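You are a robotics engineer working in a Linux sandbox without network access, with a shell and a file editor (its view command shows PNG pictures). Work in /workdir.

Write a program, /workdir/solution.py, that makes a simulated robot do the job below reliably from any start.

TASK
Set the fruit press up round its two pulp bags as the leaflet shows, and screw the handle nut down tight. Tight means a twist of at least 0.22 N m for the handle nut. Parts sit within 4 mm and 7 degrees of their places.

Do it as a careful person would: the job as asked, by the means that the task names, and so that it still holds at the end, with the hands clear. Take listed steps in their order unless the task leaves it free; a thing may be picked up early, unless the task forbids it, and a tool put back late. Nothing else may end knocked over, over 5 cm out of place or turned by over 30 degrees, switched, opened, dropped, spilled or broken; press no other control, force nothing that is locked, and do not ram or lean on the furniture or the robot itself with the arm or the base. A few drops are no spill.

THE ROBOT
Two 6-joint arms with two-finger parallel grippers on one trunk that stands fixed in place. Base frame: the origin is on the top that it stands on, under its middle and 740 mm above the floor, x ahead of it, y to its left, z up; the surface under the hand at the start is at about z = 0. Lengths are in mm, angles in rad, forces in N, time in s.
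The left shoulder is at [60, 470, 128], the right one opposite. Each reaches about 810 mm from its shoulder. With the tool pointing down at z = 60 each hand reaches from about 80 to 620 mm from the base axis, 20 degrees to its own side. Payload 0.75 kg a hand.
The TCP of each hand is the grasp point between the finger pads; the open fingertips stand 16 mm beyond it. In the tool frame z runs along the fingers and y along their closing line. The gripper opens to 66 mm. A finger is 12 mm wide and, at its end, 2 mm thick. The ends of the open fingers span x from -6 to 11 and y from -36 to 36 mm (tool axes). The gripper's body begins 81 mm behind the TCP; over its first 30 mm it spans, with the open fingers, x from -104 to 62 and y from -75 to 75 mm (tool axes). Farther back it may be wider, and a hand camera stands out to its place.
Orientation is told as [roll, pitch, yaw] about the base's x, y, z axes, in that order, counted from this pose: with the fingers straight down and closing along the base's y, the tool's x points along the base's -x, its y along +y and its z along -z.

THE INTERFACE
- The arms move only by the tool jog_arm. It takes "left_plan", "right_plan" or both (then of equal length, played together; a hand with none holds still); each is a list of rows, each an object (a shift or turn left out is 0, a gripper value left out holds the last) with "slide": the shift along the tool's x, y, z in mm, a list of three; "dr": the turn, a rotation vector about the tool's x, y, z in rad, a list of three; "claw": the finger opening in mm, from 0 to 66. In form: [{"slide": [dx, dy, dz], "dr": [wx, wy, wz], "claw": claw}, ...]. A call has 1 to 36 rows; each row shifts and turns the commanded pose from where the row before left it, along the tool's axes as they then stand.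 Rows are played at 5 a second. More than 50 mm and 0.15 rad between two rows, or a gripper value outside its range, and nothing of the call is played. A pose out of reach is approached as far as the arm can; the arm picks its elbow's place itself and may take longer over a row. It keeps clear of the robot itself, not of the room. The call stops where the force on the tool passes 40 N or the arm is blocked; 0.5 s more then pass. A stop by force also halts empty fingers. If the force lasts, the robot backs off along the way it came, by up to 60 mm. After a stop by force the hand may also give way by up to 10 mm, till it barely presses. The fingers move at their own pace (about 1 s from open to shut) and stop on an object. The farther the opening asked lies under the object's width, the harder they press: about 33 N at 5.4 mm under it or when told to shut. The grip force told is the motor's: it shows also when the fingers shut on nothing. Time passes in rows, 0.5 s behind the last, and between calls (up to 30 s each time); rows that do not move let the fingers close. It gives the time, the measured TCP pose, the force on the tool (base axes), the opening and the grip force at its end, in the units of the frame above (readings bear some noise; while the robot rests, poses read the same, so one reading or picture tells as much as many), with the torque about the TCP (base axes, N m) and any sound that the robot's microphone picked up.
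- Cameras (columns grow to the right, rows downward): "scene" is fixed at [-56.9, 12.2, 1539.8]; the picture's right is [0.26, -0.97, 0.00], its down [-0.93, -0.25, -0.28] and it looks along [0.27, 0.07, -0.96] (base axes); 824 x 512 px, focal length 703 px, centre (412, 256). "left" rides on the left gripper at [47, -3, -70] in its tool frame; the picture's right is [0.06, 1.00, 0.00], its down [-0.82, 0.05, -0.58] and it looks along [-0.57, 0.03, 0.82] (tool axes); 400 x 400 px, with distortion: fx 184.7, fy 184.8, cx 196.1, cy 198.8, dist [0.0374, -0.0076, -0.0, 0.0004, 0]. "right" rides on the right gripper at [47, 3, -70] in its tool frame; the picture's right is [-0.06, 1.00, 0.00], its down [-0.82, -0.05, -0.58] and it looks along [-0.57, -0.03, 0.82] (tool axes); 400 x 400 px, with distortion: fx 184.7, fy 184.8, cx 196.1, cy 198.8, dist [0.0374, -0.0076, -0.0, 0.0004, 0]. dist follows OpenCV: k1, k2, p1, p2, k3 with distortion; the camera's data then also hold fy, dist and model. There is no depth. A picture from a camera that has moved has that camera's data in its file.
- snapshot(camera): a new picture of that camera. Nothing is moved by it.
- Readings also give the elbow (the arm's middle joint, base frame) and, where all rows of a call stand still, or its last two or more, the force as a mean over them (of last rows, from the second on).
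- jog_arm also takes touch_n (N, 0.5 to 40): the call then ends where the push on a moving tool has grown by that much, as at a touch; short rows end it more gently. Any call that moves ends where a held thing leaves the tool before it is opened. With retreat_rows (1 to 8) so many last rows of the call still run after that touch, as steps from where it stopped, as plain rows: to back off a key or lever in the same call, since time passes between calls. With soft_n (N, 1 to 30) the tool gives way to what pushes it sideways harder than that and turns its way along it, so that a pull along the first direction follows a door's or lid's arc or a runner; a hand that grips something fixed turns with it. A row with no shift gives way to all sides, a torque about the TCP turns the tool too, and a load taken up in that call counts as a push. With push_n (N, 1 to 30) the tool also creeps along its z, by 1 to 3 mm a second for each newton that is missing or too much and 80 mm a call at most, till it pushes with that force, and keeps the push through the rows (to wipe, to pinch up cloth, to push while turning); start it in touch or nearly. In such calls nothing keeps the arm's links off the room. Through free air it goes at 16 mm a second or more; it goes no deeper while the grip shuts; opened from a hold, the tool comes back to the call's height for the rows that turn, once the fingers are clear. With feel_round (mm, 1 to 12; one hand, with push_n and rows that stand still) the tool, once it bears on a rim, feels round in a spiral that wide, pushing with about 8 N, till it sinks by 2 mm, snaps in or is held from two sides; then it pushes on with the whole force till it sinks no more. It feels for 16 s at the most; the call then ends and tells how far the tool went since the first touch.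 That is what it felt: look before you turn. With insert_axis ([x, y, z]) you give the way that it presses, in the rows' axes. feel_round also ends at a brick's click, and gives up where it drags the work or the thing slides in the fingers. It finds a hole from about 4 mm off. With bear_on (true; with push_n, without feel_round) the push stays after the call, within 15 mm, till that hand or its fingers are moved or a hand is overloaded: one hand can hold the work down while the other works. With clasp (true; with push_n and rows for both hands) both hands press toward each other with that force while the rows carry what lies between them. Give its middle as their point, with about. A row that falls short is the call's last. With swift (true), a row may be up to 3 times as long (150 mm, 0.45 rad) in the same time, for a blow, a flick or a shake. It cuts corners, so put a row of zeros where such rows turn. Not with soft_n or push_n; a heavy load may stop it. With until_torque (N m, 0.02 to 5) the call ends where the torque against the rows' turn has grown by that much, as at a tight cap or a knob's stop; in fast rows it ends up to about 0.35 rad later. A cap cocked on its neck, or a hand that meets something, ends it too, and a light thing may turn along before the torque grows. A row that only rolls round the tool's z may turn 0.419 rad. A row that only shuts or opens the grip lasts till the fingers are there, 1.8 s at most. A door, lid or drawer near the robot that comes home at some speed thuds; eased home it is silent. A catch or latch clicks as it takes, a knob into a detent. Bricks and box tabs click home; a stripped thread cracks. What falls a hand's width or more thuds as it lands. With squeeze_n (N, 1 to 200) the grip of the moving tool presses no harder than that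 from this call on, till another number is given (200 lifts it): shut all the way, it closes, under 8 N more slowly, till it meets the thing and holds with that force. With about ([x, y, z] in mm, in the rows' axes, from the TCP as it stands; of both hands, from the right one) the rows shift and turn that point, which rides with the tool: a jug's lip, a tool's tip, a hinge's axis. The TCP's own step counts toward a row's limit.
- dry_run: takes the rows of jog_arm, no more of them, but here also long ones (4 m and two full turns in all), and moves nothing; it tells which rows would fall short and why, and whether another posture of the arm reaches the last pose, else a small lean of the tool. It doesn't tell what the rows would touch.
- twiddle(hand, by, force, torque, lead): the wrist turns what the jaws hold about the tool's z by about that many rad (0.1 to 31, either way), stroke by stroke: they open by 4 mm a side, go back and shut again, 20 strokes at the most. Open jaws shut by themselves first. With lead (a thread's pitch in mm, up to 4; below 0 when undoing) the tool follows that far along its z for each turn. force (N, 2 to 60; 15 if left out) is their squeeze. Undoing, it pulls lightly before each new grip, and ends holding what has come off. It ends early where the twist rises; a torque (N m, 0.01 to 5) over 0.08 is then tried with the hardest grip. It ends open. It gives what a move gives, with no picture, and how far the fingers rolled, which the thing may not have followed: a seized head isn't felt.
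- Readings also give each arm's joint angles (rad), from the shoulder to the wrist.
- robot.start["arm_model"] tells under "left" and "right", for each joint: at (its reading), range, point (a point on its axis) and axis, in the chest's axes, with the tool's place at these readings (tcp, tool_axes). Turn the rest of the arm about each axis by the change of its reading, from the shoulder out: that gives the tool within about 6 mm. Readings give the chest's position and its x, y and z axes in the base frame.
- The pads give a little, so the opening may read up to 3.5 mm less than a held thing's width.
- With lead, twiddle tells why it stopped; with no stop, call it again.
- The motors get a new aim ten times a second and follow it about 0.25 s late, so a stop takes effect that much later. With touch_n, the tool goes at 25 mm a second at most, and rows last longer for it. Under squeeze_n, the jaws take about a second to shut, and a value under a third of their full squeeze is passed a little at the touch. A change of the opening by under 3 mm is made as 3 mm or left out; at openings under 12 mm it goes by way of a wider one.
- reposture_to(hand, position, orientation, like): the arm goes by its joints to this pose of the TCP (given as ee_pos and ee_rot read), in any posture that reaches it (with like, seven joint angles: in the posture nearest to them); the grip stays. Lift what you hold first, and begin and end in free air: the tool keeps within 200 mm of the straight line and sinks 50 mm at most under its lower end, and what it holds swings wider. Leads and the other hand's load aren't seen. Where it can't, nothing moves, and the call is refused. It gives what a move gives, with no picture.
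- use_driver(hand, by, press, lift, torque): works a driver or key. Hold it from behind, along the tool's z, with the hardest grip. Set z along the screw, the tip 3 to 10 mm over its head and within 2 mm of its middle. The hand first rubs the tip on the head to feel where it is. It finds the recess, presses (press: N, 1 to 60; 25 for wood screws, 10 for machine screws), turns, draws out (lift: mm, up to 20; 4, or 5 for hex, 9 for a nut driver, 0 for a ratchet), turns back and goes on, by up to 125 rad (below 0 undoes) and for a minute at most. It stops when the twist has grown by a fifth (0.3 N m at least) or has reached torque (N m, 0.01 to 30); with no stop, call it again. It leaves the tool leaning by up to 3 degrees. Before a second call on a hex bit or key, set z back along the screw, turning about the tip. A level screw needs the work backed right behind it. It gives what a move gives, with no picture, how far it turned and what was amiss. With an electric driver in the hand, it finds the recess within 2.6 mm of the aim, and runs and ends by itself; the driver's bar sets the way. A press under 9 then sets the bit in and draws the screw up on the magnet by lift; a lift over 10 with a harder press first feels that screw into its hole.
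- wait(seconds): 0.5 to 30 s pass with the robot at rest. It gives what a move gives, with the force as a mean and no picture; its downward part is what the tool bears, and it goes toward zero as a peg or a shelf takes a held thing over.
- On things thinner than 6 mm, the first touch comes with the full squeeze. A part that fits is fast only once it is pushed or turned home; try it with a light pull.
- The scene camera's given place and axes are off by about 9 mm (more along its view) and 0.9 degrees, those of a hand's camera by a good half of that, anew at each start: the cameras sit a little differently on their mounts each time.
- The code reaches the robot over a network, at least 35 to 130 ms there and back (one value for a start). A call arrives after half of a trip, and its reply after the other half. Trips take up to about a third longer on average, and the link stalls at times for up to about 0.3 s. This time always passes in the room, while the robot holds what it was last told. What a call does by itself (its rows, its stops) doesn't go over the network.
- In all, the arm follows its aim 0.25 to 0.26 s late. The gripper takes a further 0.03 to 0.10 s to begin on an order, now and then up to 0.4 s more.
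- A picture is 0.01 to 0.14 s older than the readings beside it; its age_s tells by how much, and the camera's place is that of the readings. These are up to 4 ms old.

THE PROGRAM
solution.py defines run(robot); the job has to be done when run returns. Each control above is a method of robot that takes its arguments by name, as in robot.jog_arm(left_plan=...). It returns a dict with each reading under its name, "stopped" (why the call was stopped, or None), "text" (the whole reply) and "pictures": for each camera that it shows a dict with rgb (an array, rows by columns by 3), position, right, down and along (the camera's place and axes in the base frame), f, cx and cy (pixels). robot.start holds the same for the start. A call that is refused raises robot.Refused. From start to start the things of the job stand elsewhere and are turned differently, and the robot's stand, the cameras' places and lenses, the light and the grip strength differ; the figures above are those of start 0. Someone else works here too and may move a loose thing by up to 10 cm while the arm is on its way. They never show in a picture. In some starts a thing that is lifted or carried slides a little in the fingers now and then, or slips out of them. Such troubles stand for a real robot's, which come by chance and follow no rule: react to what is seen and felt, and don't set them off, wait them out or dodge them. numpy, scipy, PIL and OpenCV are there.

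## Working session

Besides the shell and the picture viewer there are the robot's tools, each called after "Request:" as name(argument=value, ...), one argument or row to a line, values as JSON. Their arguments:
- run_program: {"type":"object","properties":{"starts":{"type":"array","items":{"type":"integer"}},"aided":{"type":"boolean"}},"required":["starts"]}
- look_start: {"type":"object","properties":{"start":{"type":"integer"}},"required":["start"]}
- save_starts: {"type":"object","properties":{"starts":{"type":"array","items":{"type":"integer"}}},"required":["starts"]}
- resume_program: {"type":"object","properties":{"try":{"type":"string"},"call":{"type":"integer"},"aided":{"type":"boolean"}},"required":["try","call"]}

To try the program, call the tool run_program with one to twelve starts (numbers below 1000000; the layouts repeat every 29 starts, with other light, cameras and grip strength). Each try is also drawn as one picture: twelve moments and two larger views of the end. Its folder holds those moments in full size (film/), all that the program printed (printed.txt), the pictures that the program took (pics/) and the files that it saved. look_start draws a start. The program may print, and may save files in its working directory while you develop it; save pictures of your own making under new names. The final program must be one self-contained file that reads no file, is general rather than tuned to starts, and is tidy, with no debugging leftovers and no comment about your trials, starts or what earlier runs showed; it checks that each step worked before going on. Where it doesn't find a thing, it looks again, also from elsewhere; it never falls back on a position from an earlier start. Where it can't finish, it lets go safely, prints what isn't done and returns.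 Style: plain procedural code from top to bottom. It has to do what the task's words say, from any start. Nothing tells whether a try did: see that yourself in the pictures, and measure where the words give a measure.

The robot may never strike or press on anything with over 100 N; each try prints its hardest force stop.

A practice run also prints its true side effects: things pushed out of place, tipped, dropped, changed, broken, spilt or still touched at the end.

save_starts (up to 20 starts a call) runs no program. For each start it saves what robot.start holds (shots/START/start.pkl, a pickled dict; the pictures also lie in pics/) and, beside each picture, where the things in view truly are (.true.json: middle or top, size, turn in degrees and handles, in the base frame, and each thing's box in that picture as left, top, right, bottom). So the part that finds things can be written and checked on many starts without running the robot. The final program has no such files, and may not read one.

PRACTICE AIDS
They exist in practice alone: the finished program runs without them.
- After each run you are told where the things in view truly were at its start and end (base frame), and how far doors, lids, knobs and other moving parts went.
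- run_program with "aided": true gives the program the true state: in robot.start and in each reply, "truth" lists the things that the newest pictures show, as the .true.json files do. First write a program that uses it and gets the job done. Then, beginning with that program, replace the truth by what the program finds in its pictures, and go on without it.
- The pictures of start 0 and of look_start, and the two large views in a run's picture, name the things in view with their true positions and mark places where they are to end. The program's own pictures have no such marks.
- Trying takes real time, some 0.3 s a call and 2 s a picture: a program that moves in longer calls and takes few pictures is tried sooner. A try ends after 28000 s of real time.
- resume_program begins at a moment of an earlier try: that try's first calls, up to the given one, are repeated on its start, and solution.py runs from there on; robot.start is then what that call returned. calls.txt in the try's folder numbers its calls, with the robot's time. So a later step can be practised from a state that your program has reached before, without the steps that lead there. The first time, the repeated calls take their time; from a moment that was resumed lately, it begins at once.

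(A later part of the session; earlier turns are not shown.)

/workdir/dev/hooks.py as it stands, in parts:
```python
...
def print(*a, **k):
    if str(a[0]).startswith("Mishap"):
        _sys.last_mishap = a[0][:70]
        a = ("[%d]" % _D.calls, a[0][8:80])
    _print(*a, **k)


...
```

View /workdir/tmp/b.png

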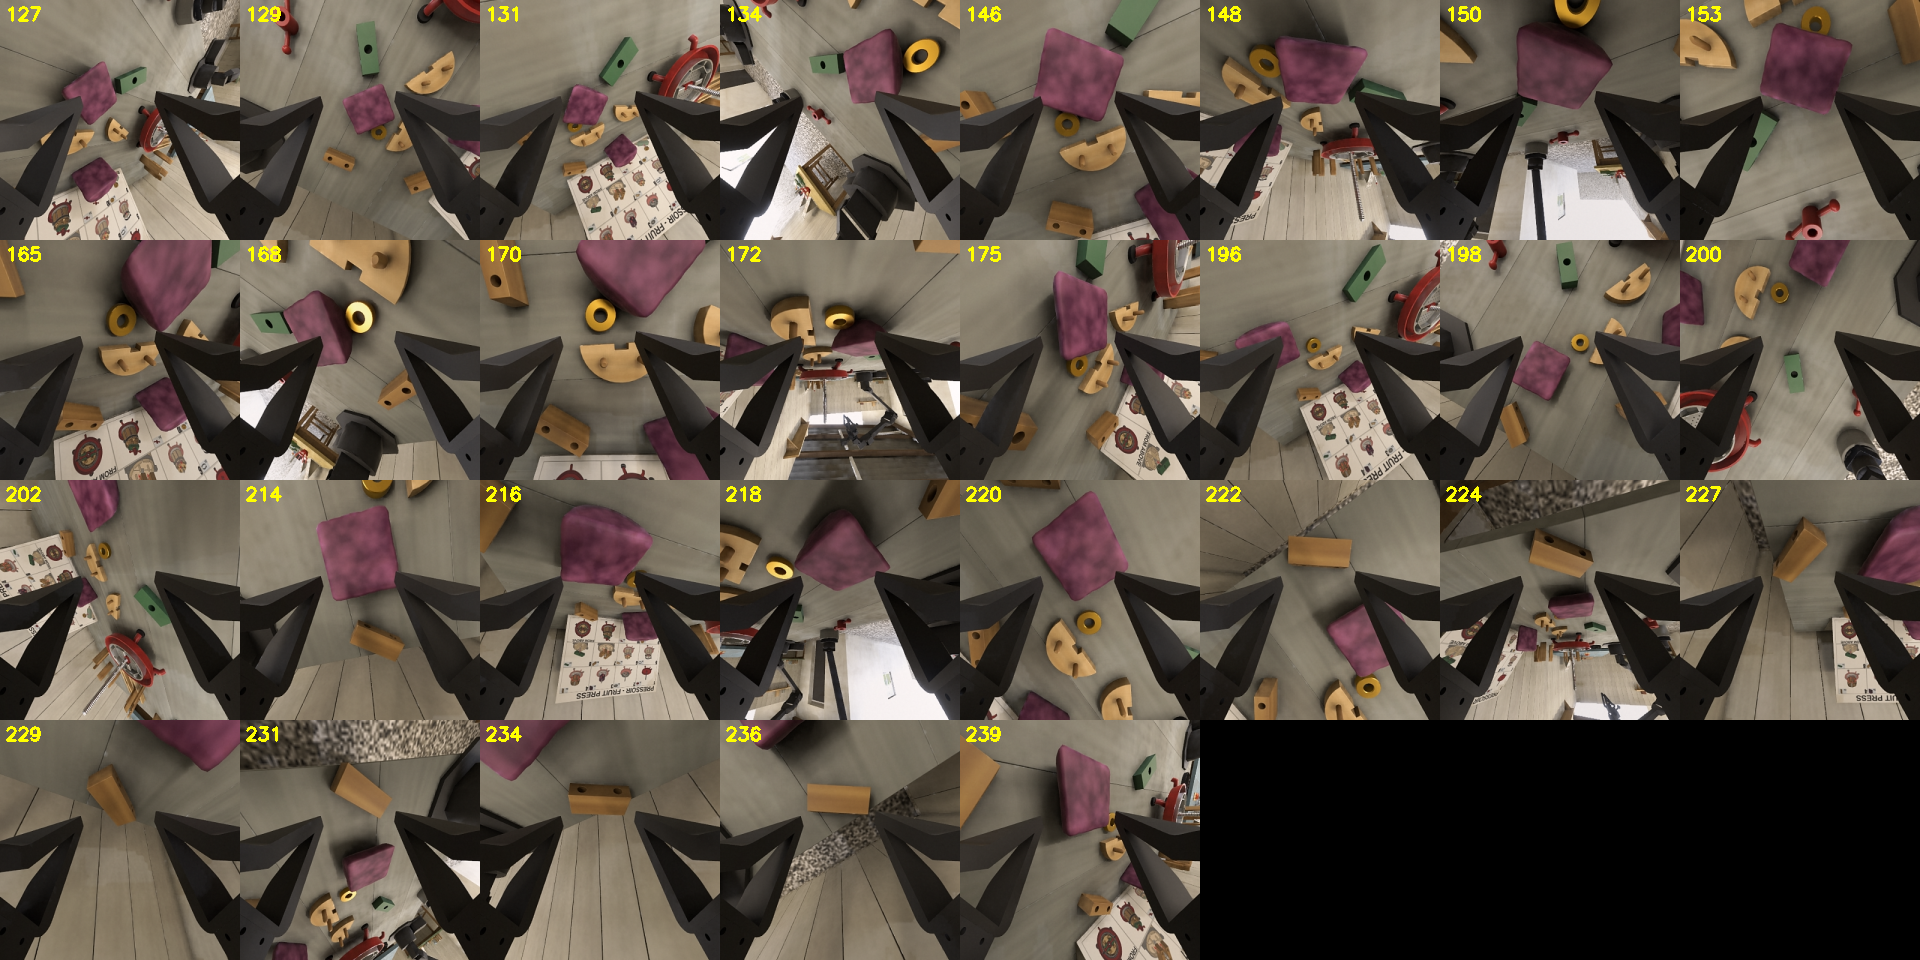

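```bash
cd /workdir && python - <<'E'
import cv2,numpy as np,glob,os,json
ps=sorted(glob.glob('runs/045_start145/pics/*_right.png'),key=lambda p:int(os.path.basename(p).split('_')[0]))
ns=[int(os.path.basename(p).split('_')[0]) for p in ps]
sel=[p for p,n in zip(ps,ns) if n in (92,104,109,175,196,239) or 250<=n<=345][:32]
t=[]
for p in sel:
    c=cv2.resize(cv2.imread(p),(240,240),interpolation=cv2.INTER_AREA)
    cv2.putText(c,os.path.basename(p)[:-10],(5,20),0,.6,(0,255,255),2); t.append(c)
while len(t)%8: t.append(t[0]*0)
cv2.imwrite('tmp/b.png',np.vstack([np.hstack(t[i:i+8]) for i in range(0,len(t),8)]))
E
sed -n 1,330p src/80_plan.py
```

```text
# ---------------------------------------------------------------- ways to hold the things

PAD_CENTRE = np.array([4, 0, 9.0])
GAPE = 11.0
ROUND = range(0, 360, 30)

# Grips for a thing that stands: the pads' x and y, the lowest z of the fingertips, the tool's
# azimuths, the width between the pads and a price for being second best.
GRIPS = {
    "floor": [(x, y, 7.5, [azimuth], 56.5, 0) for x, azimuth in ((-5, 0), (5, 180)) for y in (-51.75, 51.75)]
             + [(0, 34, 7.5, [-90], 17, 10), (0, -34, 7.5, [90], 17, 10)],
    "bag": [(0.2 - y * y / 400, y, 73, [90, -90], 41 - y * y / 200, abs(y) / 20)
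            for y in (-19, 0, 19)],
    "stave": [(-1.9, 0, 96, [90, -90], 9.2, 0), (-2.5, 0, 92, [0, 180], 42, 0.5),
              (-2.1, -12, 96, [90], 9, 3), (-2.1, 12, 96, [-90], 9, 3)],
    "hoop": [(0, y, 7.6, [0, 180], 22.7, 0) for y in (-82.15, 82.15)],
    "board": [(-5.5, y, 19, ROUND, 9.8, 0) for y in (-26, 26)],
    "block": [(x, 0, 15, [0, 180], 24, 0) for x in (-22, 0, 22)]
             + [(-28, 0, 22, [0], 24, 4), (28, 0, 22, [180], 24, 4)],
    "plate": [(0, y, 5, [90, -90], 40, abs(y) / 60) for y in (-28, -15, 0, 15, 28)],
    "washer": [(0, 0, 2, ROUND, 41, 0)],
    "nut": [(0, 0, z, [-25, 0, 25, 155, 180, 205], 35, price) for z, price in ((14, 0), (21, 3))]}

# Where a thing can be pinched from any side: the x, y and z of the middle between the pads, the
# closing axis, turns about the thing's z that give more such places, the width and a price.
PINCHES = {
    "floor": [([0], [34], [13], X, (0, 180), 17, 5), ([77.5], [0], [18], X, range(0, 360, 45), 5, 7),
              ([0], [50.3], [5], Y, (0, 180), 59.4, 1), ([73], [0], [12], Z, ROUND, 24, 5)],
    "bag": [([0], [0], (24, 46, 68), X, [0], 41, 0), ([-0.7], (-19, 19), (24, 68), X, [0], 39, 3)],
    "stave": [([-1.5], [0], range(15, 100, 15), Y, [0], 42, 0), ([-1.9], [0], [103], X, [0], 9, 1),
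              ([-0.5], (-12, 0, 12), (12, 45, 80), X, [0], 12, 1)],
    "hoop": [([0], [82.15], [9], Y, (0, 180), 22.7, 0), ([0], [82], [9], X, (0, 180), 11, 5),
             ([71.8], [0], [9], X, ROUND, 2, 4)],
    "board": [([-1.3], (-18, 18), [8], X, [0], 55, 1), ([-18], (-42, -24, 24, 42), [8], Z, [0], 15.6, 1),
              ([12], (-20, 0, 20), [8], Z, [0], 15.6, 1)],
    "block": [((-30, -12, 12, 30), [0], [17], Y, [0], 24, 0), ((-33, -12, 12, 33), [0], [17], Z, [0], 34, 1)],
    "plate": [([0], (-38, -15, 15, 38), [11], X, [0], 40, 0), ([0], (-38, -20, 20, 38), [11], Z, [0], 22, 1)],
    "washer": [([0], [0], [5.5], X, ROUND, 41, 0), ([14], [0], [5.5], Z, ROUND, 11, 1)],
    "nut": [([0], [0], (6, 17, 28), Y, (-25, 0, 25), 35, 0), ([0], (-10, 10), [17], Z, [0], 34, 1),
            ((-28, 28), [0], [16], Y, [0], 10, 4), ((-28, 28), [0], [16], Z, [0], 10, 4)]}
CLOSING = {X: turn(Z, np.pi / 2), Y: np.eye(4), Z: turn(X, np.pi / 2)}


def grip_set(poses, holds, widths, openings, prices):
    """Grips: the tool's poses in the thing's frame before and after the fingers shut, and so on."""
    return Record(poses=poses, holds=holds, widths=widths, openings=openings, prices=prices)


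def subset(grips, keep):
    return Record(**{name: values[keep] for name, values in vars(grips).items()})


def hand_fits(shape, grips):
    """Which grips keep the open hand off the thing."""
    gaps = cKDTree(shape.skin).query(apply(grips.poses, hand_centres(grips.openings)),
                                     distance_upper_bound=25)[0] - HAND[:, 3]
    return gaps.min(1) > 1


def tilt_price(tools):
    return (np.arccos(np.clip(-tools[:, Z, Z], -1, 1)) / (50 * DEG)) ** 2


def tip_heights(tools, openings):
    """How high the lower fingertip is."""
    return apply(tools, corners((-1, 9), [0], [16]))[..., Z].min(-1) - abs(tools[..., Z, Y]) * openings / 2


def usual_grips(kind, shape):
    poses, facts = [], []
    for x, y, lowest, azimuths, width, price in GRIPS[kind]:
        for azimuth, tilt, roll in corners(azimuths, range(0, 81, 10), (0, 180)) * DEG:
            tool = leaning(azimuth, tilt, roll)
            pad = apply(tool, PAD_CENTRE)[0]
            poses.append(shift(x - pad[X], y - pad[Y], lowest - tip_heights(tool, 0)) @ tool)
            facts.append((width, price))
    poses, (widths, prices) = np.array(poses), np.transpose(facts)
    grips = grip_set(poses, poses, widths, np.minimum(widths + GAPE, WIDE_OPEN), prices + tilt_price(poses))
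    return subset(grips, hand_fits(shape, grips))


def all_pinches(w, kind):
    """Tool poses in the thing's frame, widths and prices: the usual grips, and all round each pinch."""
    usual = w.grips[kind]
    too_shallow = 4 if kind == "bag" else 0
    poses = list(usual.poses)
    facts = list(zip(usual.widths, usual.prices - tilt_price(usual.poses) + too_shallow))
    for xs, ys, zs, axis, turns, width, price in PINCHES[kind]:
        for middle in corners(xs, ys, zs):
            about, side, roll = corners(turns, np.arange(0, 360, 12), (0, 180)).T * DEG
            poses += list(turn(Z, about) @ shift(*middle) @ CLOSING[axis] @ turn(Y, side)
                          @ turn(Z, roll) @ shift(*-PAD_CENTRE))
            facts += [(width, price)] * len(about)
    return np.array(poses), *np.transpose(facts)


def fit_for_use(thing, grips):
    """Those grips that keep the hand off the thing; one that lies may be stood up either way round."""
    grips = subset(grips, hand_fits(thing.shape, grips))
    if thing.kind in REVERSIBLE and not standing(thing.pose):
        grips = subset(grips, np.arange(2 * len(grips.poses)) // 2)
        grips.holds[1::2] = flips(thing.shape)[1] @ grips.holds[1::2]
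    return grips


def awkward_grips(w, thing, slants):
    """Grips for a thing however it lies; the fingers meet it at these slants and turn it as they shut."""
    holds, widths, prices = all_pinches(w, thing.kind)
    pinch, slant = np.indices((len(holds), len(slants))).reshape(2, -1)
    degrees = Rotation.from_matrix(slants[:, :3, :3]).magnitude()[slant] / DEG
    openings = np.minimum(widths[pinch] + GAPE + degrees / 2, WIDE_OPEN)
    tools = thing.pose @ holds[pinch] @ slants[slant]
    lowest = apply(thing.pose, thing.shape.skin)[:, Z].min()
    rise = np.clip(lowest + 1.5 - tip_heights(tools, openings), 0, None)
    holds = holds[pinch] @ shift(x=rise * tools[:, Z, X], z=rise * tools[:, Z, Z])
    grips = grip_set(inv(thing.pose) @ shift(z=rise) @ tools, holds, widths[pinch], openings,
                     prices[pinch] + tilt_price(tools) + rise / 5 + degrees / 8)
    return fit_for_use(thing, subset(grips, (rise < 7) & (tools[:, Z, Z] < 0.1)))


def grip_slants():
    """Turns of the tool away from a grip, about its pads."""
    pivots = [(Z, angle) for angle in range(8, 49, 8)] + [(X, angle) for angle in (12, 24, 30)]
    return np.array([shift(*PAD_CENTRE) @ turn(axis, sense * angle * DEG) @ shift(*(0, aside, 0) - PAD_CENTRE)
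                     for axis, angle in pivots for sense in (1, -1) for aside in (-7, 0, 7)])


def rocking_grips(bag):
    """Grips for a bag on its round back: one finger goes under its side, the other rocks it onto that one."""
    hull, poses, holds, prices = shift(-31), [], [], []
    level, lowest = hull @ turn(Z, -np.arcsin(bag.pose[Z, Y])), apply(bag.pose, bag.shape.skin)[:, Z].min()
    for side, tilt, roll in corners((1, -1), (40, 43, 46), (0, 180)):
        rock = level @ shift(y=7 * side) @ turn(Z, -side * (90 - tilt) * DEG) @ inv(hull)
        for skew, along, _ in corners(range(-30, 31, 10), (-10, 0, 10), [0]):
            hold = (shift(0.2, 0, 46 + along) @ turn(X, (skew - 90 * side) * DEG)
                    @ turn(Z, (90 + roll) * DEG) @ shift(*-PAD_CENTRE))
            tool = bag.pose @ rock @ hold
            hold = hold @ shift(z=(lowest + 1 - tip_heights(tool, WIDE_OPEN)) / tool[Z, Z])
            poses.append(rock @ hold)
            holds.append(hold)
            prices.append(abs(tilt - 42) / 4 + (skew / 15) ** 2 + abs(along) / 10)
    widths = np.full(len(poses), 41.0)
    return fit_for_use(bag, grip_set(np.array(poses), np.array(holds), widths,
                                     np.full_like(widths, WIDE_OPEN), np.array(prices)))


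# ---------------------------------------------------------------- planning

STANDOFF, LIFT = 70.0, 38.0
OVER_TABLE = np.array([45, 28, 0])

# In the leaflet's order. For each kind: its offset from the spindle and height over the tray, the
# turns about the spindle that give its places, and the stations on the way there, each as the
# distance outward from the place, the height above it and the outward lean in degrees. The first
# two are clear of the press; at the last the fingers open. A board goes in aslant, so that its rim
# spreads the staves; the hoop is let go once it is round their tips.
STEPS = {kind: Record(offset=offset, turns=turns, stations=stations)
         for kind, offset, turns, stations in (
    ("floor", (0, 0, 1.2), [0], [(0, 216, 0), (0, 11, 0), (0, 0, 0)]),
    ("bag", (31.5, 0, 7), [0, 180], [(30, 39, 0), (0, 20, 0), (0, 0, 0)]),
    ("stave", (66.5, 0, 7.2), range(0, 360, 45), [(28, 33, 0), (0, 21, 0), (0, 0, 0)]),
    ("hoop", (0, 0, 101.6), [0], [(0, 118, 0), (0, 31, 0), (0, 19.5, 0)]),
    ("board", (29.5, 0, 99.3), [0, 180],
     [(20, 55, 20), (-2.4, 42, 20), (-2.4, 14, 20), (0.7, 18, 0), (0, 0, 0)]),
    ("block", (0, 26, 115), [0, 180], [(18, 42, 0), (0, 28, 0), (0, 0, 0)]),
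    ("plate", (0, 0, 149.1), [0], [(0, 70, 0), (0, 59, 0), (0, 0, 0)]),
    ("washer", (0, 0, 171), [0], [(0, 48, 0), (0, 37, 0), (0, 0, 0)]),
    ("nut", (0, 0, 194.6), [0], [(0, 26, 0), (0, 14, 0), (0, 0, 0)]))}


def next_kind(w):
    """The first kind in the leaflet's order that is not all in place."""
    for kind in STEPS:
        if sum(thing.placed for thing in of_kind(w, kind)) < KINDS[kind].count:
            return kind
    return None


def loose_things(w):
    return [thing for thing in w.things if thing.kind in STEPS and not thing.placed]


def free_places(w, kind):
    """The places still open to this kind; each is a list of poses that look alike."""
    step, alike = STEPS[kind], np.arange(0, 360, max(KINDS[kind].period, 60)) * DEG
    if kind == "nut":
        alike = np.arange(0, 360, 30) * DEG
    places = [w.tray @ turn(Z, angle * DEG) @ shift(*step.offset) @ turn(Z, alike)
              for angle in step.turns]
    taken = [thing.pose[:3, 3] for thing in of_kind(w, kind) if thing.placed]
    return [place for place in places if all(norm(place[0, :3, 3] - spot) > 15 for spot in taken)]


def sits_in(thing, seat, leeway=1.0):
    """Whether the thing is within the allowed 4 mm and 7 degrees of a seat, times the leeway."""
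    middle = shift(*thing.shape.middle)
    offset = inv(seat @ middle) @ thing.pose @ middle
    if thing.kind in ("washer", "nut"):
        offset = offset @ turn(Z, -heading(offset))
    error = pose_step(offset)
    return norm(error[:3]) < 4 * leeway and norm(error[3:]) < 7 * DEG * leeway


def stations_to(w, kind, seat):
    """Where a thing pauses on its way to a seat in the press."""
    outward = unit((seat - w.tray)[:2, 3])
    return np.array([shift(*(out * outward), up) @ seat @ turn(Y, lean * DEG)
                     for out, up, lean in STEPS[kind].stations])


def on_spindle(w, thing):
    """Whether the spindle passes through the thing."""
    spindle = apply(inv(thing.pose) @ w.tray, corners([0], [0], range(8, 205, 4)))
    inside = ((spindle > thing.shape.low) & (spindle < thing.shape.high)).all(1)
    return not any(STEPS[thing.kind].offset[:2]) and inside.any()


def way_out(w, thing):
    """The shift that takes a thing clear of all round it with the least scraping."""
    if standing(thing.pose):
        return shift(z=LIFT)
    skin = some_points(thing.shape, thing.pose, 300)
    if on_spindle(w, thing):
        return shift(z=w.tray[Z, 3] + 222 - skin[:, Z].min())
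    ways = unit(np.vstack([(0, 0, 1), circle(1, 0.15, 8), circle(1, 1.2, 8)]))
    ways = np.vstack([length * ways for length in (LIFT, 70, 110)])
    gaps = make_room(w, [thing]).query(skin + np.linspace(0, ways, 13)[1:, :, None],
                                       distance_upper_bound=12)[0]
    lengths = norm(ways, axis=1)
    prices = ((gaps < 2.5).mean((0, 2)) * lengths * 4 + 0.5 * np.clip(12 - gaps[-1].min(1), 0, None)
              + lengths / 25 + norm(ways[:, :2], axis=1) / 20)
    return shift(*ways[prices.argmin()])


def strain(joints):
    """A price for postures near the ends of the joints' ranges; infinite beyond them."""
    slack = np.minimum(joints - JOINT_LOW, JOINT_HIGH - joints)
    return np.nan_to_num((3 * np.clip(1 - slack / 0.3, 0, 1) ** 2).sum(-1), nan=np.inf)


def rate(room, arm, tools, openings, kind):
    """A price for each row of tool poses that a hand with such a thing is to pass through."""
    joints = reach(arm, tools)
    prices = (strain(joints) + burden(arm, joints, kind)).max(1)
    prices[~(abs(np.diff(joints, axis=1)).max((1, 2)) < 1.2)] = np.inf
    gaps = np.full(len(tools), FAR)
    for k in range(tools.shape[1]):
        alive = np.flatnonzero(np.isfinite(prices))
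        for first in range(0, len(alive), 500):
            rows = alive[first:first + 500]
            gaps[rows] = np.minimum(gaps[rows], clearance(
                room, arm, joints[rows, k], openings[rows], far=14))
        prices[gaps < 0.5] = np.inf
    marks = np.array([(0, 0, 0), (40, 0, -100.0)])
    for failure in arm.failures:
        apart = norm(apply(tools, marks) - apply(failure, marks), axis=(2, 3)).min(1)
        prices += 5 * np.exp(-(apart / 50) ** 2)
    return prices + 6 * np.clip(1 - gaps / 14, 0, 1) ** 3


def pick_tools(pose, grips, lift=shift(z=LIFT)):
    """For each grip, the tool's way: looking, nearing, gripping and lifting."""
    tools = pose @ grips
    return np.stack([tools @ shift(z=-STANDOFF), tools @ shift(z=-25), tools, lift @ tools], -3)


def put_tools(stations, holds):
    """For each grip, the tool's way: through the stations and back from the last."""
    poses = [stations[0], (stations[0] + stations[1]) / 2, *stations[1:]]
    return np.stack([pose @ holds for pose in poses]
                    + [poses[-1] @ holds @ shift(z=-back) for back in (20, 55)], -3)


def pick_prices(w, thing, grips):
    """The price of picking the thing up, for each arm and grip."""
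    room, tools = make_room(w, [thing]), pick_tools(thing.pose, grips.poses, way_out(w, thing))
    return grips.prices + [rate(room, arm, tools, grips.openings, thing.kind) for arm in w.arms]


def put_prices(w, room, kind, place, grips):
    """The price of putting a thing in this place, for each of its seats, each arm and each grip."""
    return np.array([[rate(room, arm, put_tools(stations_to(w, kind, seat), grips.holds),
                           np.minimum(grips.widths + GAPE, WIDE_OPEN), kind)
                      for arm in w.arms] for seat in place])


def cheapest(prices, count=1):
    """The indices of the lowest finite prices."""
    order = np.argsort(prices, axis=None)[:count]
    return [np.unravel_index(k, prices.shape) for k in order if np.isfinite(prices.flat[k])]


def make_move(w, thing, grips, arm, grip, seat, stations, goal):
    """A move of a thing by an arm. Its goal is the "press", the "table" or the other "hand"."""
    return Record(thing=thing, arm=w.arms[arm], grip=grips.poses[grip], hold=grips.holds[grip],
                  width=grips.widths[grip], opening=grips.openings[grip], lift=way_out(w, thing),
                  seat=seat, stations=stations, goal=goal, usual=grips is w.grips[thing.kind])


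def move_to_press(w, thing, grips, place, prices):
    """The move with the lowest of these prices, which go by seat, arm and grip; or None."""
    for seat, arm, grip in cheapest(prices):
        return make_move(w, thing, grips, arm, grip, place[seat],
                         stations_to(w, thing.kind, place[seat]), "press")
    return None


def free_spots(shape, stance, room):
    """Poses in which a thing could rest on the open table, and a price for each."""
    spots = corners(np.arange(130, 650, 25), np.arange(-400, 401, 25), [15])
    reach_out = norm(apply(stance, shape.skin)[:, :2], axis=1).max()
    gaps = np.min([room.query(spots + (0, 0, up), distance_upper_bound=250)[0]
                   for up in (0, 50, 100)], 0) - reach_out
    spots, gaps = spots[gaps > 18], gaps[gaps > 18]
    poses = shift(*spots.T[:2])[:, None] @ turn(Z, np.arange(0, 360, 20) * DEG) @ stance
    return poses.reshape(-1, 4, 4), np.repeat(3 * np.clip(1 - gaps / 80, 0, 1) ** 2, poses.shape[1])


def move_to_table(w, thing, grips, firsts, seconds, stance=np.eye(4)):
    """A move to a spot on the table, in this stance, or None.

    firsts are the prices of taking the thing now, by arm and grip. If it is to be taken up again,
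    seconds are the prices of going on with each of the usual grips.
    """
    room = make_room(w, [thing])
    spots, crowding = free_spots(thing.shape, stance, room)
    lowest = (apply(stance @ grips.holds, hand_centres(grips.openings))[..., Z] - HAND[:, 3]).min(1)
    legs = [(grips, np.where(lowest > -2, firsts + tilt_price(stance @ grips.holds), np.inf))]
```

View /workdir/tmp/b.png

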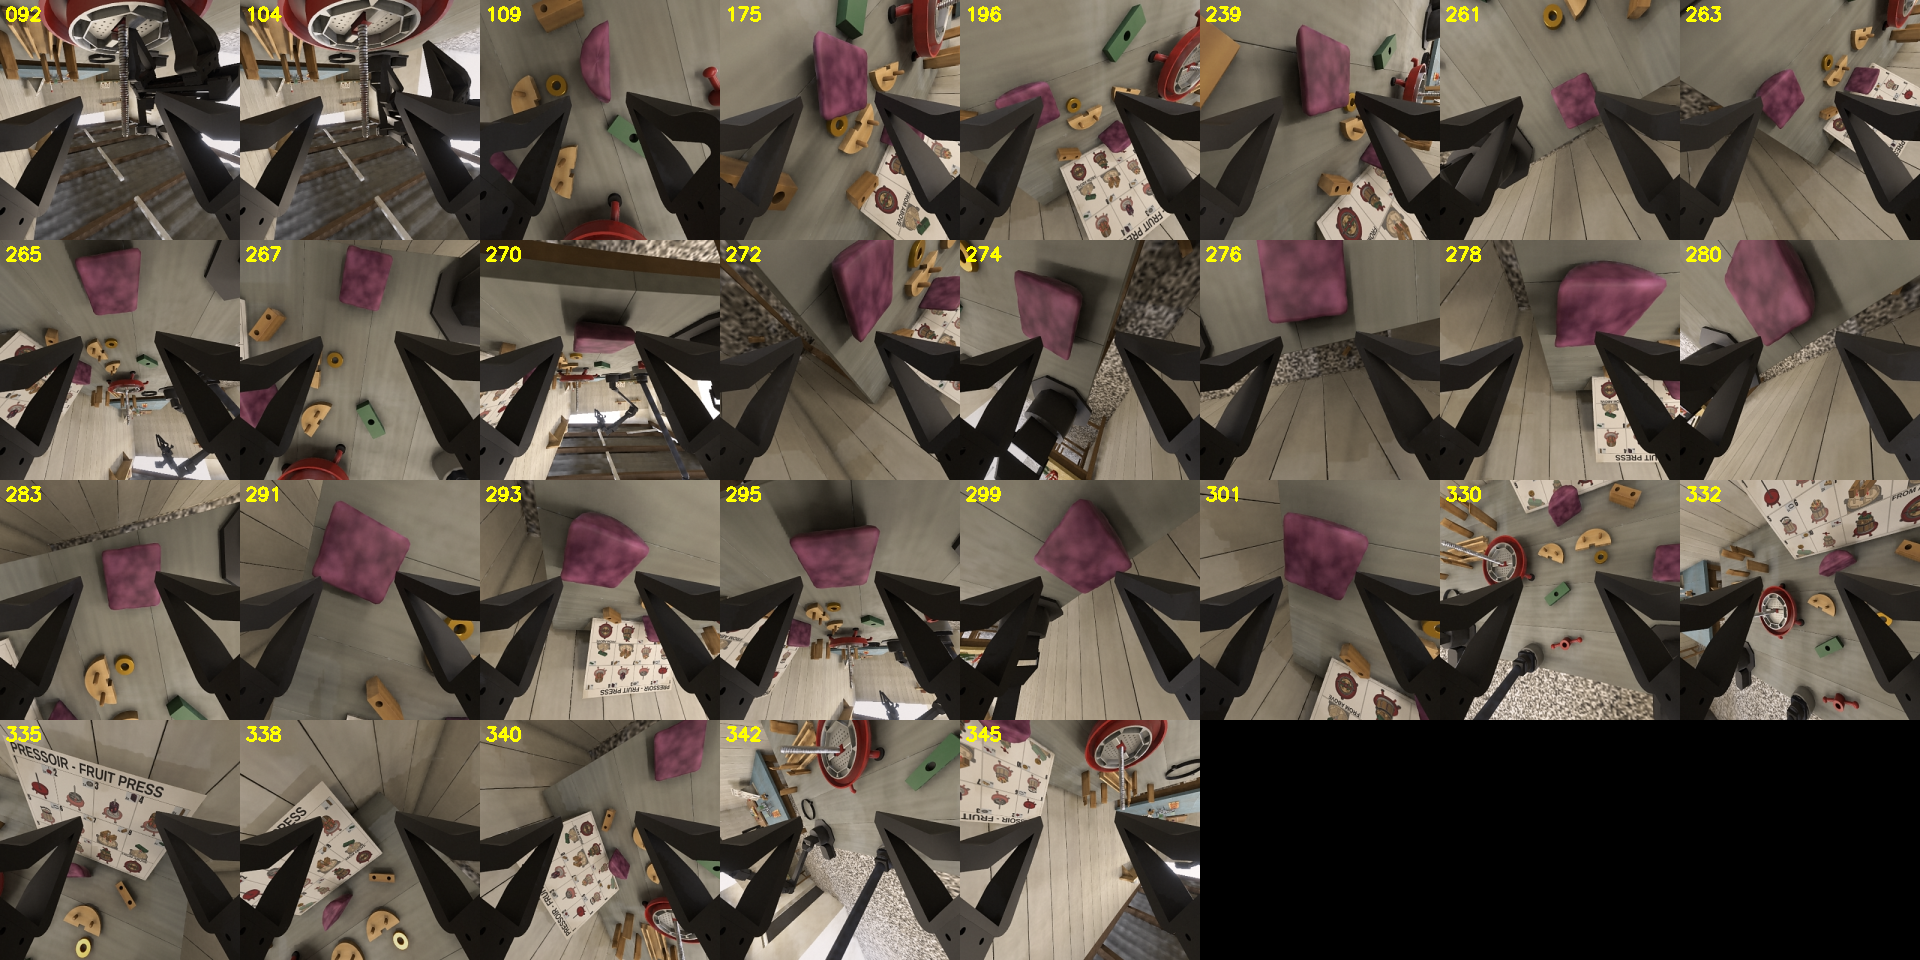

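```bash
cd /workdir && python - <<'E'
import glob,re,collections
c=collections.Counter(); n=0
for b in ('020','021','022','023','024','025','026','031','044','045'):
    for r in sorted(glob.glob(f'runs/{b}_start*')):
        try: t=open(r+'/printed.txt').read()
        except: continue
        n+=1
        s=re.findall(r'Mishap: a (\w+) slipped',t)
        c.update(s)
        if 'bag' in s: print(r, s, 'OK' if 'nut is tight' in t else 'FAIL')
print(n,c)
E
grep -n "slipped" -B12 -A6 src/70_motion.py; sed -n 330,520p src/80_plan.py
```

```text
runs/045_start145 ['bag', 'bag', 'bag', 'stave', 'board'] FAIL
90 Counter({'stave': 4, 'bag': 3, 'board': 2, 'block': 1, 'washer': 1, 'plate': 1})
30-
31-def jog(w, arm, rows, **options):
32-    """Plays the rows. Raises if the load is lost or the arm is stopped; a torque stop is returned."""
33-    for first in range(0, len(rows), 36):
34-        reply = w.robot.jog_arm(**{arm.name + "_plan": rows[first:first + 36]}, **options)
35-        take_readings(w, reply)
36-        stop, w.last_spot = reply["stopped"], arm.tool[:3, 3]
37-        if stop:
38-            arm.lead = np.array([0, 1, 1, 0, 0, 0.0])
39-        if arm.load and (arm.opening < arm.held_width / 2 - 0.5 or "left the tool" in str(stop)):
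40-            lost, arm.load = arm.load, None
41-            forget(w, lost)
42:            raise RuntimeError(f"a {lost.kind} slipped out of the {arm.name} hand")
43-        if stop and "until_torque" not in options:
44-            raise RuntimeError(f"the {arm.name} arm was {stop.split(';')[0]}")
45-        if stop:
46-            return stop
47-    return None
48-
    legs = [(grips, np.where(lowest > -2, firsts + tilt_price(stance @ grips.holds), np.inf))]
    if seconds is not None:
        legs.append((w.grips[thing.kind], seconds))
    hope, tables = crowding + norm((spots - thing.pose)[:, :3, 3], axis=1) / 400, []
    for held, prices in legs:
        options = cheapest(prices, 16)
        totals = np.reshape([prices[arm, grip] + sum(
            strain(reach(w.arms[arm], spots @ held.holds[grip] @ shift(z=-back))) for back in (0, STANDOFF))
            for arm, grip in options], (len(options), len(spots)))
        tables.append((held, prices, options, totals))
        hope = hope + totals.min(0, initial=np.inf)
    best, move = np.inf, None
    for (spot,) in cheapest(hope + np.random.default_rng(0).uniform(0, 1, len(hope)), 120):
        price, choices = crowding[spot], []
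        for held, prices, options, totals in tables:
            arm, grip = options[totals[:, spot].argmin()]
            price += prices[arm, grip] + rate(room, w.arms[arm], pick_tools(
                spots[spot], held.holds[[grip]]), held.openings[[grip]], thing.kind)[0]
            choices.append((arm, grip))
        if price < best:
            best, move = price, (*choices[0], spots[spot], shift(z=OVER_TABLE) @ spots[spot])
    return move and make_move(w, thing, grips, *move, "table")


def meeting_poses(thing, room):
    """Poses of all kinds in the open air between the arms, and a price for each."""
    random = np.random.default_rng(0)
    middles = random.uniform((150, -180, 130), (520, 180, 380), (20000, 3))
    middles = middles[room.query(middles)[0] > thing.shape.radius + 40]
    poses = shift(*middles.T)
    poses[:, :3, :3] = Rotation.from_quat(random.normal(size=(len(poses), 4))).as_matrix()
    return poses @ shift(*-thing.shape.middle), middles[:, Z] / 100


def move_to_hand(w, thing, grips, firsts, seconds):
    """A move that hands the thing to the other hand, which takes it with a usual grip; or None."""
    room, usual, backs = make_room(w, [thing]), w.grips[thing.kind], shift(z=[0, -25, -STANDOFF])
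    meetings, heights = meeting_poses(thing, room)
    pairs = np.full(firsts.shape + usual.prices.shape, np.inf)
    for arm, grip in cheapest(firsts, 60):
        hand = apply(grips.holds[grip] @ backs[:2], hand_centres(grips.widths[grip] + GAPE))
        giver, free = cKDTree(ball_skin(hand, HAND[:, 3])), np.isfinite(seconds[1 - arm])
        gaps = (giver.query(apply(usual.poses[free], hand_centres(usual.openings[free])),
                            distance_upper_bound=45)[0] - HAND[:, 3]).min(1, initial=20)
        pairs[arm, grip, free] = (firsts[arm, grip] + seconds[1 - arm, free]
                                  + np.where(gaps > 4, 60 / (gaps + 2).clip(1), np.inf))
    best, move = np.inf, None
    for arm, grip, take in cheapest(pairs + np.random.default_rng(0).uniform(0, 1.5, pairs.shape), 30):
        giver, taker = w.arms[arm], w.arms[1 - arm]
        gives, takes = grips.holds[grip] @ backs, usual.poses[take] @ backs
        hope = heights + strain(reach(giver, meetings @ gives[0])) + strain(reach(taker, meetings @ takes[0]))
        for (k,) in cheapest(hope, 6):
            price = pairs[arm, grip, take] + heights[k] + rate(
                room, giver, (meetings[k] @ gives)[None], grips.openings[[grip]], thing.kind)[0] + rate(
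                room, taker, (meetings[k] @ takes)[None], usual.openings[[take]], thing.kind)[0]
            if price < best:
                best, move = price, make_move(w, thing, grips, arm, grip, meetings[k], None, "hand")
                move.onward = make_move(w, thing, usual, 1 - arm, take, None, None, None)
    return move


def onward_prices(w, thing):
    """The price of going on with each arm and usual grip, once the thing has been set right."""
    usual = w.grips[thing.kind]
    if thing.kind != next_kind(w):
        return np.array([usual.prices, usual.prices])
    room = make_room(w, [thing])
    return usual.prices + np.min([put_prices(w, room, thing.kind, place, usual).min(0)
                                  for place in free_places(w, thing.kind)], 0)


def plan_with(w, thing, grips, firsts, to_press):
    """A move with one of these grips: into the press, else upright onto the table, else to the other hand."""
    best = np.argsort(firsts.min(0))[:400]
    best = best[np.isfinite(firsts.min(0)[best])]
    if not len(best):
        return None
    grips, firsts = subset(grips, best), firsts[:, best]
    if to_press and thing.kind == next_kind(w):
        room, places = make_room(w, [thing]), free_places(w, thing.kind)
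        prices = np.array([firsts + put_prices(w, room, thing.kind, place, grips) for place in places])
        for place, *_ in cheapest(prices):
            return move_to_press(w, thing, grips, places[place], prices[place])
    seconds = onward_prices(w, thing)
    return (move_to_table(w, thing, grips, firsts, seconds)
            or move_to_hand(w, thing, grips, firsts, seconds))


def plan_awkward(w, thing):
    """A move for a thing that has fallen, or that no usual grip can take; or None."""
    for slants in (np.eye(4)[None], grip_slants()):
        on_its_back = thing.kind == "bag" and thing.pose[Z, X] < -0.95 and len(slants) > 1
        grips = rocking_grips(thing) if on_its_back else awkward_grips(w, thing, slants)
        move = len(grips.poses) and plan_with(w, thing, grips, pick_prices(w, thing, grips), True)
        if move:
            return move
    return None


def plan_held(w, arm, to_press):
    """A move for what the arm holds; if there is no better one, it is laid down as it lay or as it hangs."""
    thing, hold, width = arm.load, inv(arm.grip)[None], np.array([arm.held_width + 2])
    grips = grip_set(hold, hold, width, np.minimum(width + GAPE, WIDE_OPEN), np.zeros(1))
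    firsts = np.array([[0 if item is arm else np.inf] for item in w.arms])
    move = plan_with(w, thing, grips, firsts, to_press)
    for pose in (arm.stance, thing.pose):
        stance = shift(*-apply(pose, thing.shape.middle)[0]) @ pose
        stance = shift(z=-apply(stance, thing.shape.skin)[:, Z].min()) @ stance
        move = move or move_to_table(w, thing, grips, firsts, None, stance)
    return move


def plan_standing(w, things):
    """A move for one of these standing things of a kind: into the press, or to a new grip; or None."""
    kind = things[0].kind
    places, usual = free_places(w, kind), w.grips[kind]
    picks = [pick_prices(w, thing, usual) for thing in things]
    room = make_room(w, [thing for thing in things if kind != "stave"])
    puts = [put_prices(w, room, kind, place, usual) for place in places]
    direct = np.array([[(pick + put).min() for put in puts] for pick in picks])
    indirect = np.array([[pick.min() + (put + usual.prices).min() + 5 + 10 * thing.regrips for put in puts]
                         for thing, pick in zip(things, picks)])
    pairs = list(zip(*linear_sum_assignment(np.minimum(np.minimum(direct, indirect), 100))))
    moves = [(direct[i, j], move_to_press(w, things[i], usual, places[j], picks[i] + puts[j]))
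             for i, j in pairs if direct[i, j] <= indirect[i, j] and np.isfinite(direct[i, j])]
    if moves:
        return min(moves, key=lambda item: item[0] - item[1].width / 10)[1]
    for i, j in sorted(pairs, key=lambda pair: indirect[pair]):
        move = move_to_table(w, things[i], usual, picks[i], puts[j].min(0) + usual.prices)
        if move:
            return move
    return None


def with_things(w, things):
    return Record(**{**vars(w), "things": things})


def plan_fetch(w):
    """A move that fetches a later part which the growing press would put out of reach, or None."""
    for thing in loose_things(w):
        if next_kind(w) not in ("bag", "stave") or thing.kind in ("bag", "stave") or thing.regrips > 1:
            continue
        earlier, usual = list(STEPS)[:list(STEPS).index(thing.kind)], w.grips[thing.kind]
        coming = [make_thing(w, part, place[0]) for part in earlier for place in free_places(w, part)]
        staying = [item for item in w.things if item.placed or item.kind not in earlier]
        later = pick_prices(with_things(w, staying + coming), thing, usual).min()
        if later < 13:
            continue
        now, crowded, move = pick_prices(w, thing, usual), with_things(w, w.things + coming), None
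        if now.min() < later - 4:
            move = move_to_table(crowded, thing, usual, now, onward_prices(w, thing))
        elif np.isinf(later):
            move = plan_awkward(w, thing)
        if move:
            return move
    return None


def plan_move(w):
    """The next move: for what is in a hand, else for what has fallen, else for the leaflet's next part."""
    for arm in w.arms:
        if arm.load:
            return plan_held(w, arm, True)
    due = [thing for thing in loose_things(w) if thing.kind == next_kind(w)]
    fallen = [thing for thing in loose_things(w) if not standing(thing.pose)]
    ready = [thing for thing in due if standing(thing.pose)]
    for thing in sorted(fallen, key=lambda thing: -middle_of(thing)[Z]):
        move = plan_awkward(w, thing)
        if move:
            return move
    move = plan_fetch(w) or ready and plan_standing(w, ready)
    for thing in sorted(ready, key=lambda thing: thing.regrips):
        move = move or plan_awkward(w, thing)
    return move or None


# ---------------------------------------------------------------- choosing where to look from

def holder_postures(move):
    """The postures that the working arm passes through as it picks the thing up and puts it down."""
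    tools = [[move.arm.tool] if move.thing.held else pick_tools(move.thing.pose, move.grip, move.lift)]
    if move.goal == "hand":
        return solve_joints(move.arm, np.vstack(tools + [[move.seat @ move.hold]]))
    return solve_joints(move.arm, np.vstack(tools + [put_tools(move.stations, move.hold)]))


def cameras_on(arm, target, distances, tilts):
    """Postures from which the arm's camera has the target in its picture, above the fingers."""
    azimuth, tilt, roll, distance = np.array([(a * DEG, t * DEG, r * DEG, d) for a in range(0, 360, 20)
                                              for t in tilts for r in (0, 90, 180, 270)
```

```bash
cd /workdir && python - <<'E'
import glob,re,collections,os
c=collections.Counter(); n=0
for b in ('017','018','019','020','021','022','023','024','025','026','031','044','045'):
    for r in sorted(glob.glob(f'runs/{b}_start*')):
        t=''
        for f in ('trace.txt','printed.txt'):
            if os.path.exists(r+'/'+f):
                u=open(r+'/'+f).read()
                if len(re.findall(r'a (\w+) slipped',u))>len(re.findall(r'a (\w+) slipped',t)) or not t: t=u
        n+=1
        s=re.findall(r'a (\w+) slipped',t)
        c.update(s)
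        if 'bag' in s: print(r, s)
print(n,c)
E
ls runs | tr '\n' ' '
```

```text
runs/019_start11 ['bag', 'bag']
runs/019_start12 ['bag', 'bag', 'bag', 'bag', 'bag']
runs/019_start13 ['bag', 'bag', 'bag', 'bag']
runs/019_start2 ['bag', 'bag']
runs/019_start5 ['bag']
runs/022_start70 ['floor', 'bag', 'stave', 'hoop', 'board', 'washer']
runs/031_start116 ['bag', 'block']
runs/031_start123 ['bag']
runs/031_start125 ['bag', 'bag']
runs/045_start145 ['bag', 'bag', 'bag', 'stave', 'board']
118 Counter({'bag': 22, 'stave': 16, 'hoop': 11, 'board': 9, 'block': 9, 'floor': 8, 'washer': 5, 'nut': 4, 'plate': 4})
003_start10 004_start10 005_start13 006_start13 007_start13 008_start13 009_start17 009_start2 009_start21 009_start5 009_start7 009_start9 010_start2 010_start9 011_start0 011_start1 011_start10 011_start11 011_start12 011_start13 011_start3 011_start4 011_start6 011_start8 012_start0 012_start3 012_start4 012_start6 013_start3 014_start14 014_start15 014_start3 014_start4 014_start6 015_start14 016_start14 017_start1 017_start16 017_start18 017_start19 017_start20 017_start22 017_start23 017_start24 017_start25 017_start26 017_start27 017_start28 018_start1 018_start12 018_start20 018_start23 018_start25 018_start27 018_start28 018_start9 019_start10 019_start11 019_start12 019_start13 019_start2 019_start22 019_start5 019_start8 020_start30 020_start32 020_start33 020_start35 020_start36 020_start38 020_start45 020_start47 020_start50 020_start51 020_start52 020_start55 021_start35 021_start36 021_start52 021_start55 022_start38 022_start51 022_start52 022_start60 022_start63 022_start64 022_start66 022_start68 022_start70 022_start71 022_start75 022_start79 023_start68 024_start68 025_start101 025_start102 025_start103 025_start105 025_start106 025_start107 025_start87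 025_start88 025_start90 025_start91 025_start94 025_start98 026_start104 026_start109 026_start111 026_start112 026_start113 026_start114 026_start115 026_start89 026_start93 026_start96 026_start97 026_start99 027_start96 028_start99 029_start114 030_start99 031_start116 031_start117 031_start118 031_start119 031_start120 031_start121 031_start122 031_start123 031_start124 031_start125 031_start126 031_start127 032_start96 033_start96 034_start96 035_start96 036_start96 037_start96 038_start96 039_start96 040_start96 041_start96 042_start96 043_start96 044_start128 044_start129 044_start130 044_start131 044_start132 044_start133 044_start134 044_start135 044_start136 044_start137 044_start138 044_start139 045_start140 045_start141 045_start142 045_start143 045_start144 045_start145 045_start146 045_start147 045_start148 045_start149 045_start150 045_start151 
```

```bash
cd /workdir && cat tmp/tt.sh; for r in 022_start70 031_start116 031_start123 031_start125; do echo "== $r"; grep -n -A22 "bag slipped" runs/$r/trace.txt | cut -c1-210 | head -60; done
```

```text
#!/bin/bash
# tt.sh RUN from to [grep -v pattern]
awk -F'[][ ]' -v a=$2 -v b=$3 '$2>=a && $2<=b' /workdir/runs/$1/trace.txt | grep -Ev "${4:-zzzz}" | sed -E 's/ views .*//; s/ cpu [0-9]+//; s/ +/ /g' | cut -c1-150
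== 022_start70
249:[225 569] RECOVER [275.28 -62.47 239.99] Mishap: a bag slipped out of the left hand.
250-[225 569]    route 44 pts mingap 43
251-[226 574] travel True right err 5.0
252-[226 574]    route 9 pts mingap 51
253-[227 576] travel True left err 7.5
254-[228 576] travel True right err 4.9
255-[228 576]    route 13 pts mingap 58
256-[229 579] travel True left err 2.1
257-[230 579] travel True right err 5.3
258-[230 579]    route 21 pts mingap 59
259-[231 584] travel True left err 0.4
260-[232 584]    route 38 pts mingap 43
261-[233 588] travel True left err 3.4
262-[233 588]    route 29 pts mingap 43
263-[234 592] travel True right err 4.6
264-[235 592] travel True left err 2.4
265-[235 592]    route 23 pts mingap 60
266-[236 596] travel True right err 2.5
267-[237 596] travel True left err 1.9
268-[237 596]    route 17 pts mingap 60
269-[238 602] travel True right err 1.8
270-[239 602] travel True left err 1.5
271-[239 602]    route 23 pts mingap 44
== 031_start116
94:[121 272] RECOVER [468.43 -97.47 190.24] Mishap: a bag slipped out of the right hand.
95-[121 272]    route 45 pts mingap 42
96-[122 277] travel True right err 4.5
97-[122 277]    route 53 pts mingap 31
98-[123 282] travel True left err 2.8
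99-[124 282] travel True right err 4.6
100-[124 282]    route 32 pts mingap 33
101-[125 287] travel True left err 2.7
102-[126 287] travel True right err 4.6
103-[126 287]    route 36 pts mingap 18
104-[127 292] travel True left err 2.9
105-[128 292]    route 49 pts mingap 35
106-[129 297] travel True left err 4.2
107-[129 297]    route 31 pts mingap 43
108-[130 300] travel True right err 0.9
109-[131 300] travel True left err 4.7
110-[131 300]    route 21 pts mingap 50
111-[132 307] travel True right err 1.6
112-[133 307] travel True left err 5.6
113-[133 307]    route 22 pts mingap 53
114-[134 311] travel True right err 2.0
115-[135 311] travel True left err 6.0
116-[135 311]    route 13 pts mingap 60
== 031_start123
199:[203 430] RECOVER [207.88  23.15 255.63] Mishap: a bag slipped out of the left hand.
200-[203 430]    route 40 pts mingap 43
201-[204 435] travel True left err 1.7
202-[204 435]    route 11 pts mingap 49
203-[205 438] travel True right err 3.1
204-[206 438] travel True left err 2.2
205-[206 438]    route 34 pts mingap 46
206-[207 441] travel True right err 2.4
207-[208 441] travel True left err 2.3
208-[208 441]    route 45 pts mingap 51
209-[209 446] travel True right err 1.8
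210-[210 446]    route 40 pts mingap 43
211-[211 451] travel True right err 3.7
212-[211 451]    route 51 pts mingap 43
213-[212 456] travel True left err 2.1
214-[213 456] travel True right err 3.3
215-[213 456]    route 28 pts mingap 60
216-[214 459] travel True left err 0.8
217-[215 459] travel True right err 3.4
218-[215 459]    route 13 pts mingap 60
219-[216 461] travel True left err 1.5
220-[217 461] travel True right err 3.4
221-[217 461]    route 18 pts mingap 60
== 031_start125
126:[140 320] RECOVER [547.79 237.19 230.94] Mishap: a bag slipped out of the left hand.
127-[140 320]    route 40 pts mingap 28
128-[141 327] travel True left err 3.5
129-[141 327]    route 36 pts mingap 28
130-[142 332] travel True right err 6.6
131-[143 332] travel True left err 2.7
132-[143 332]    route 30 pts mingap 41
133-[145 342] travel True right err 5.1
134-[146 342] travel True left err 2.9
135-[146 342]    route 34 pts mingap 20
136-[147 349] travel True right err 1.9
137-[148 349]    route 56 pts mingap 24
138-[149 355] travel True right err 0.9
139-[149 355]    route 36 pts mingap 45
140-[150 361] travel True left err 3.2
141-[151 361] travel True right err 0.6
142-[151 361]    route 14 pts mingap 60
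143-[152 365] travel True left err 1.8
144-[153 365] travel True right err 0.9
145-[153 365]    route 30 pts mingap 55
146-[155 374] travel True left err 2.8
147-[156 374] travel True right err 1.5
148-[156 374]    route 18 pts mingap 52
--
193:[189 456] RECOVER [624.42 188.05  48.18] Mishap: a bag slipped out of the left hand.
194-[189 456]    route 49 pts mingap 14
195-[190 458] RECOVER [613.87 190.48 104.8 ] Mishap: the left arm was stopped in row 4 (left hand): the held thing 
196-[190 458]    route 49 pts mingap 21
197-[191 463] travel True left err 4.5
198-[191 463]    route 49 pts mingap 42
199-[192 468] travel True right err 4.7
200-[193 468] travel True left err 4.2
201-[193 468]    route 12 pts mingap 41
202-[194 472] travel True right err 2.3
203-[195 472] travel True left err 4.3
204-[195 472]    route 12 pts mingap 39
205-[196 476] travel True right err 2.0
206-[197 476]    route 53 pts mingap 41
207-[198 482] travel True right err 4.1
208-[198 482]    route 38 pts mingap 45
209-[199 487] travel True left err 6.4
210-[200 487] travel True right err 3.5
211-[200 487]    route 17 pts mingap 47
212-[201 492] travel True left err 1.6
213-[202 492] travel True right err 2.9
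214-[202 492]    route 22 pts mingap 32
215-[203 499] travel True left err 1.0
```

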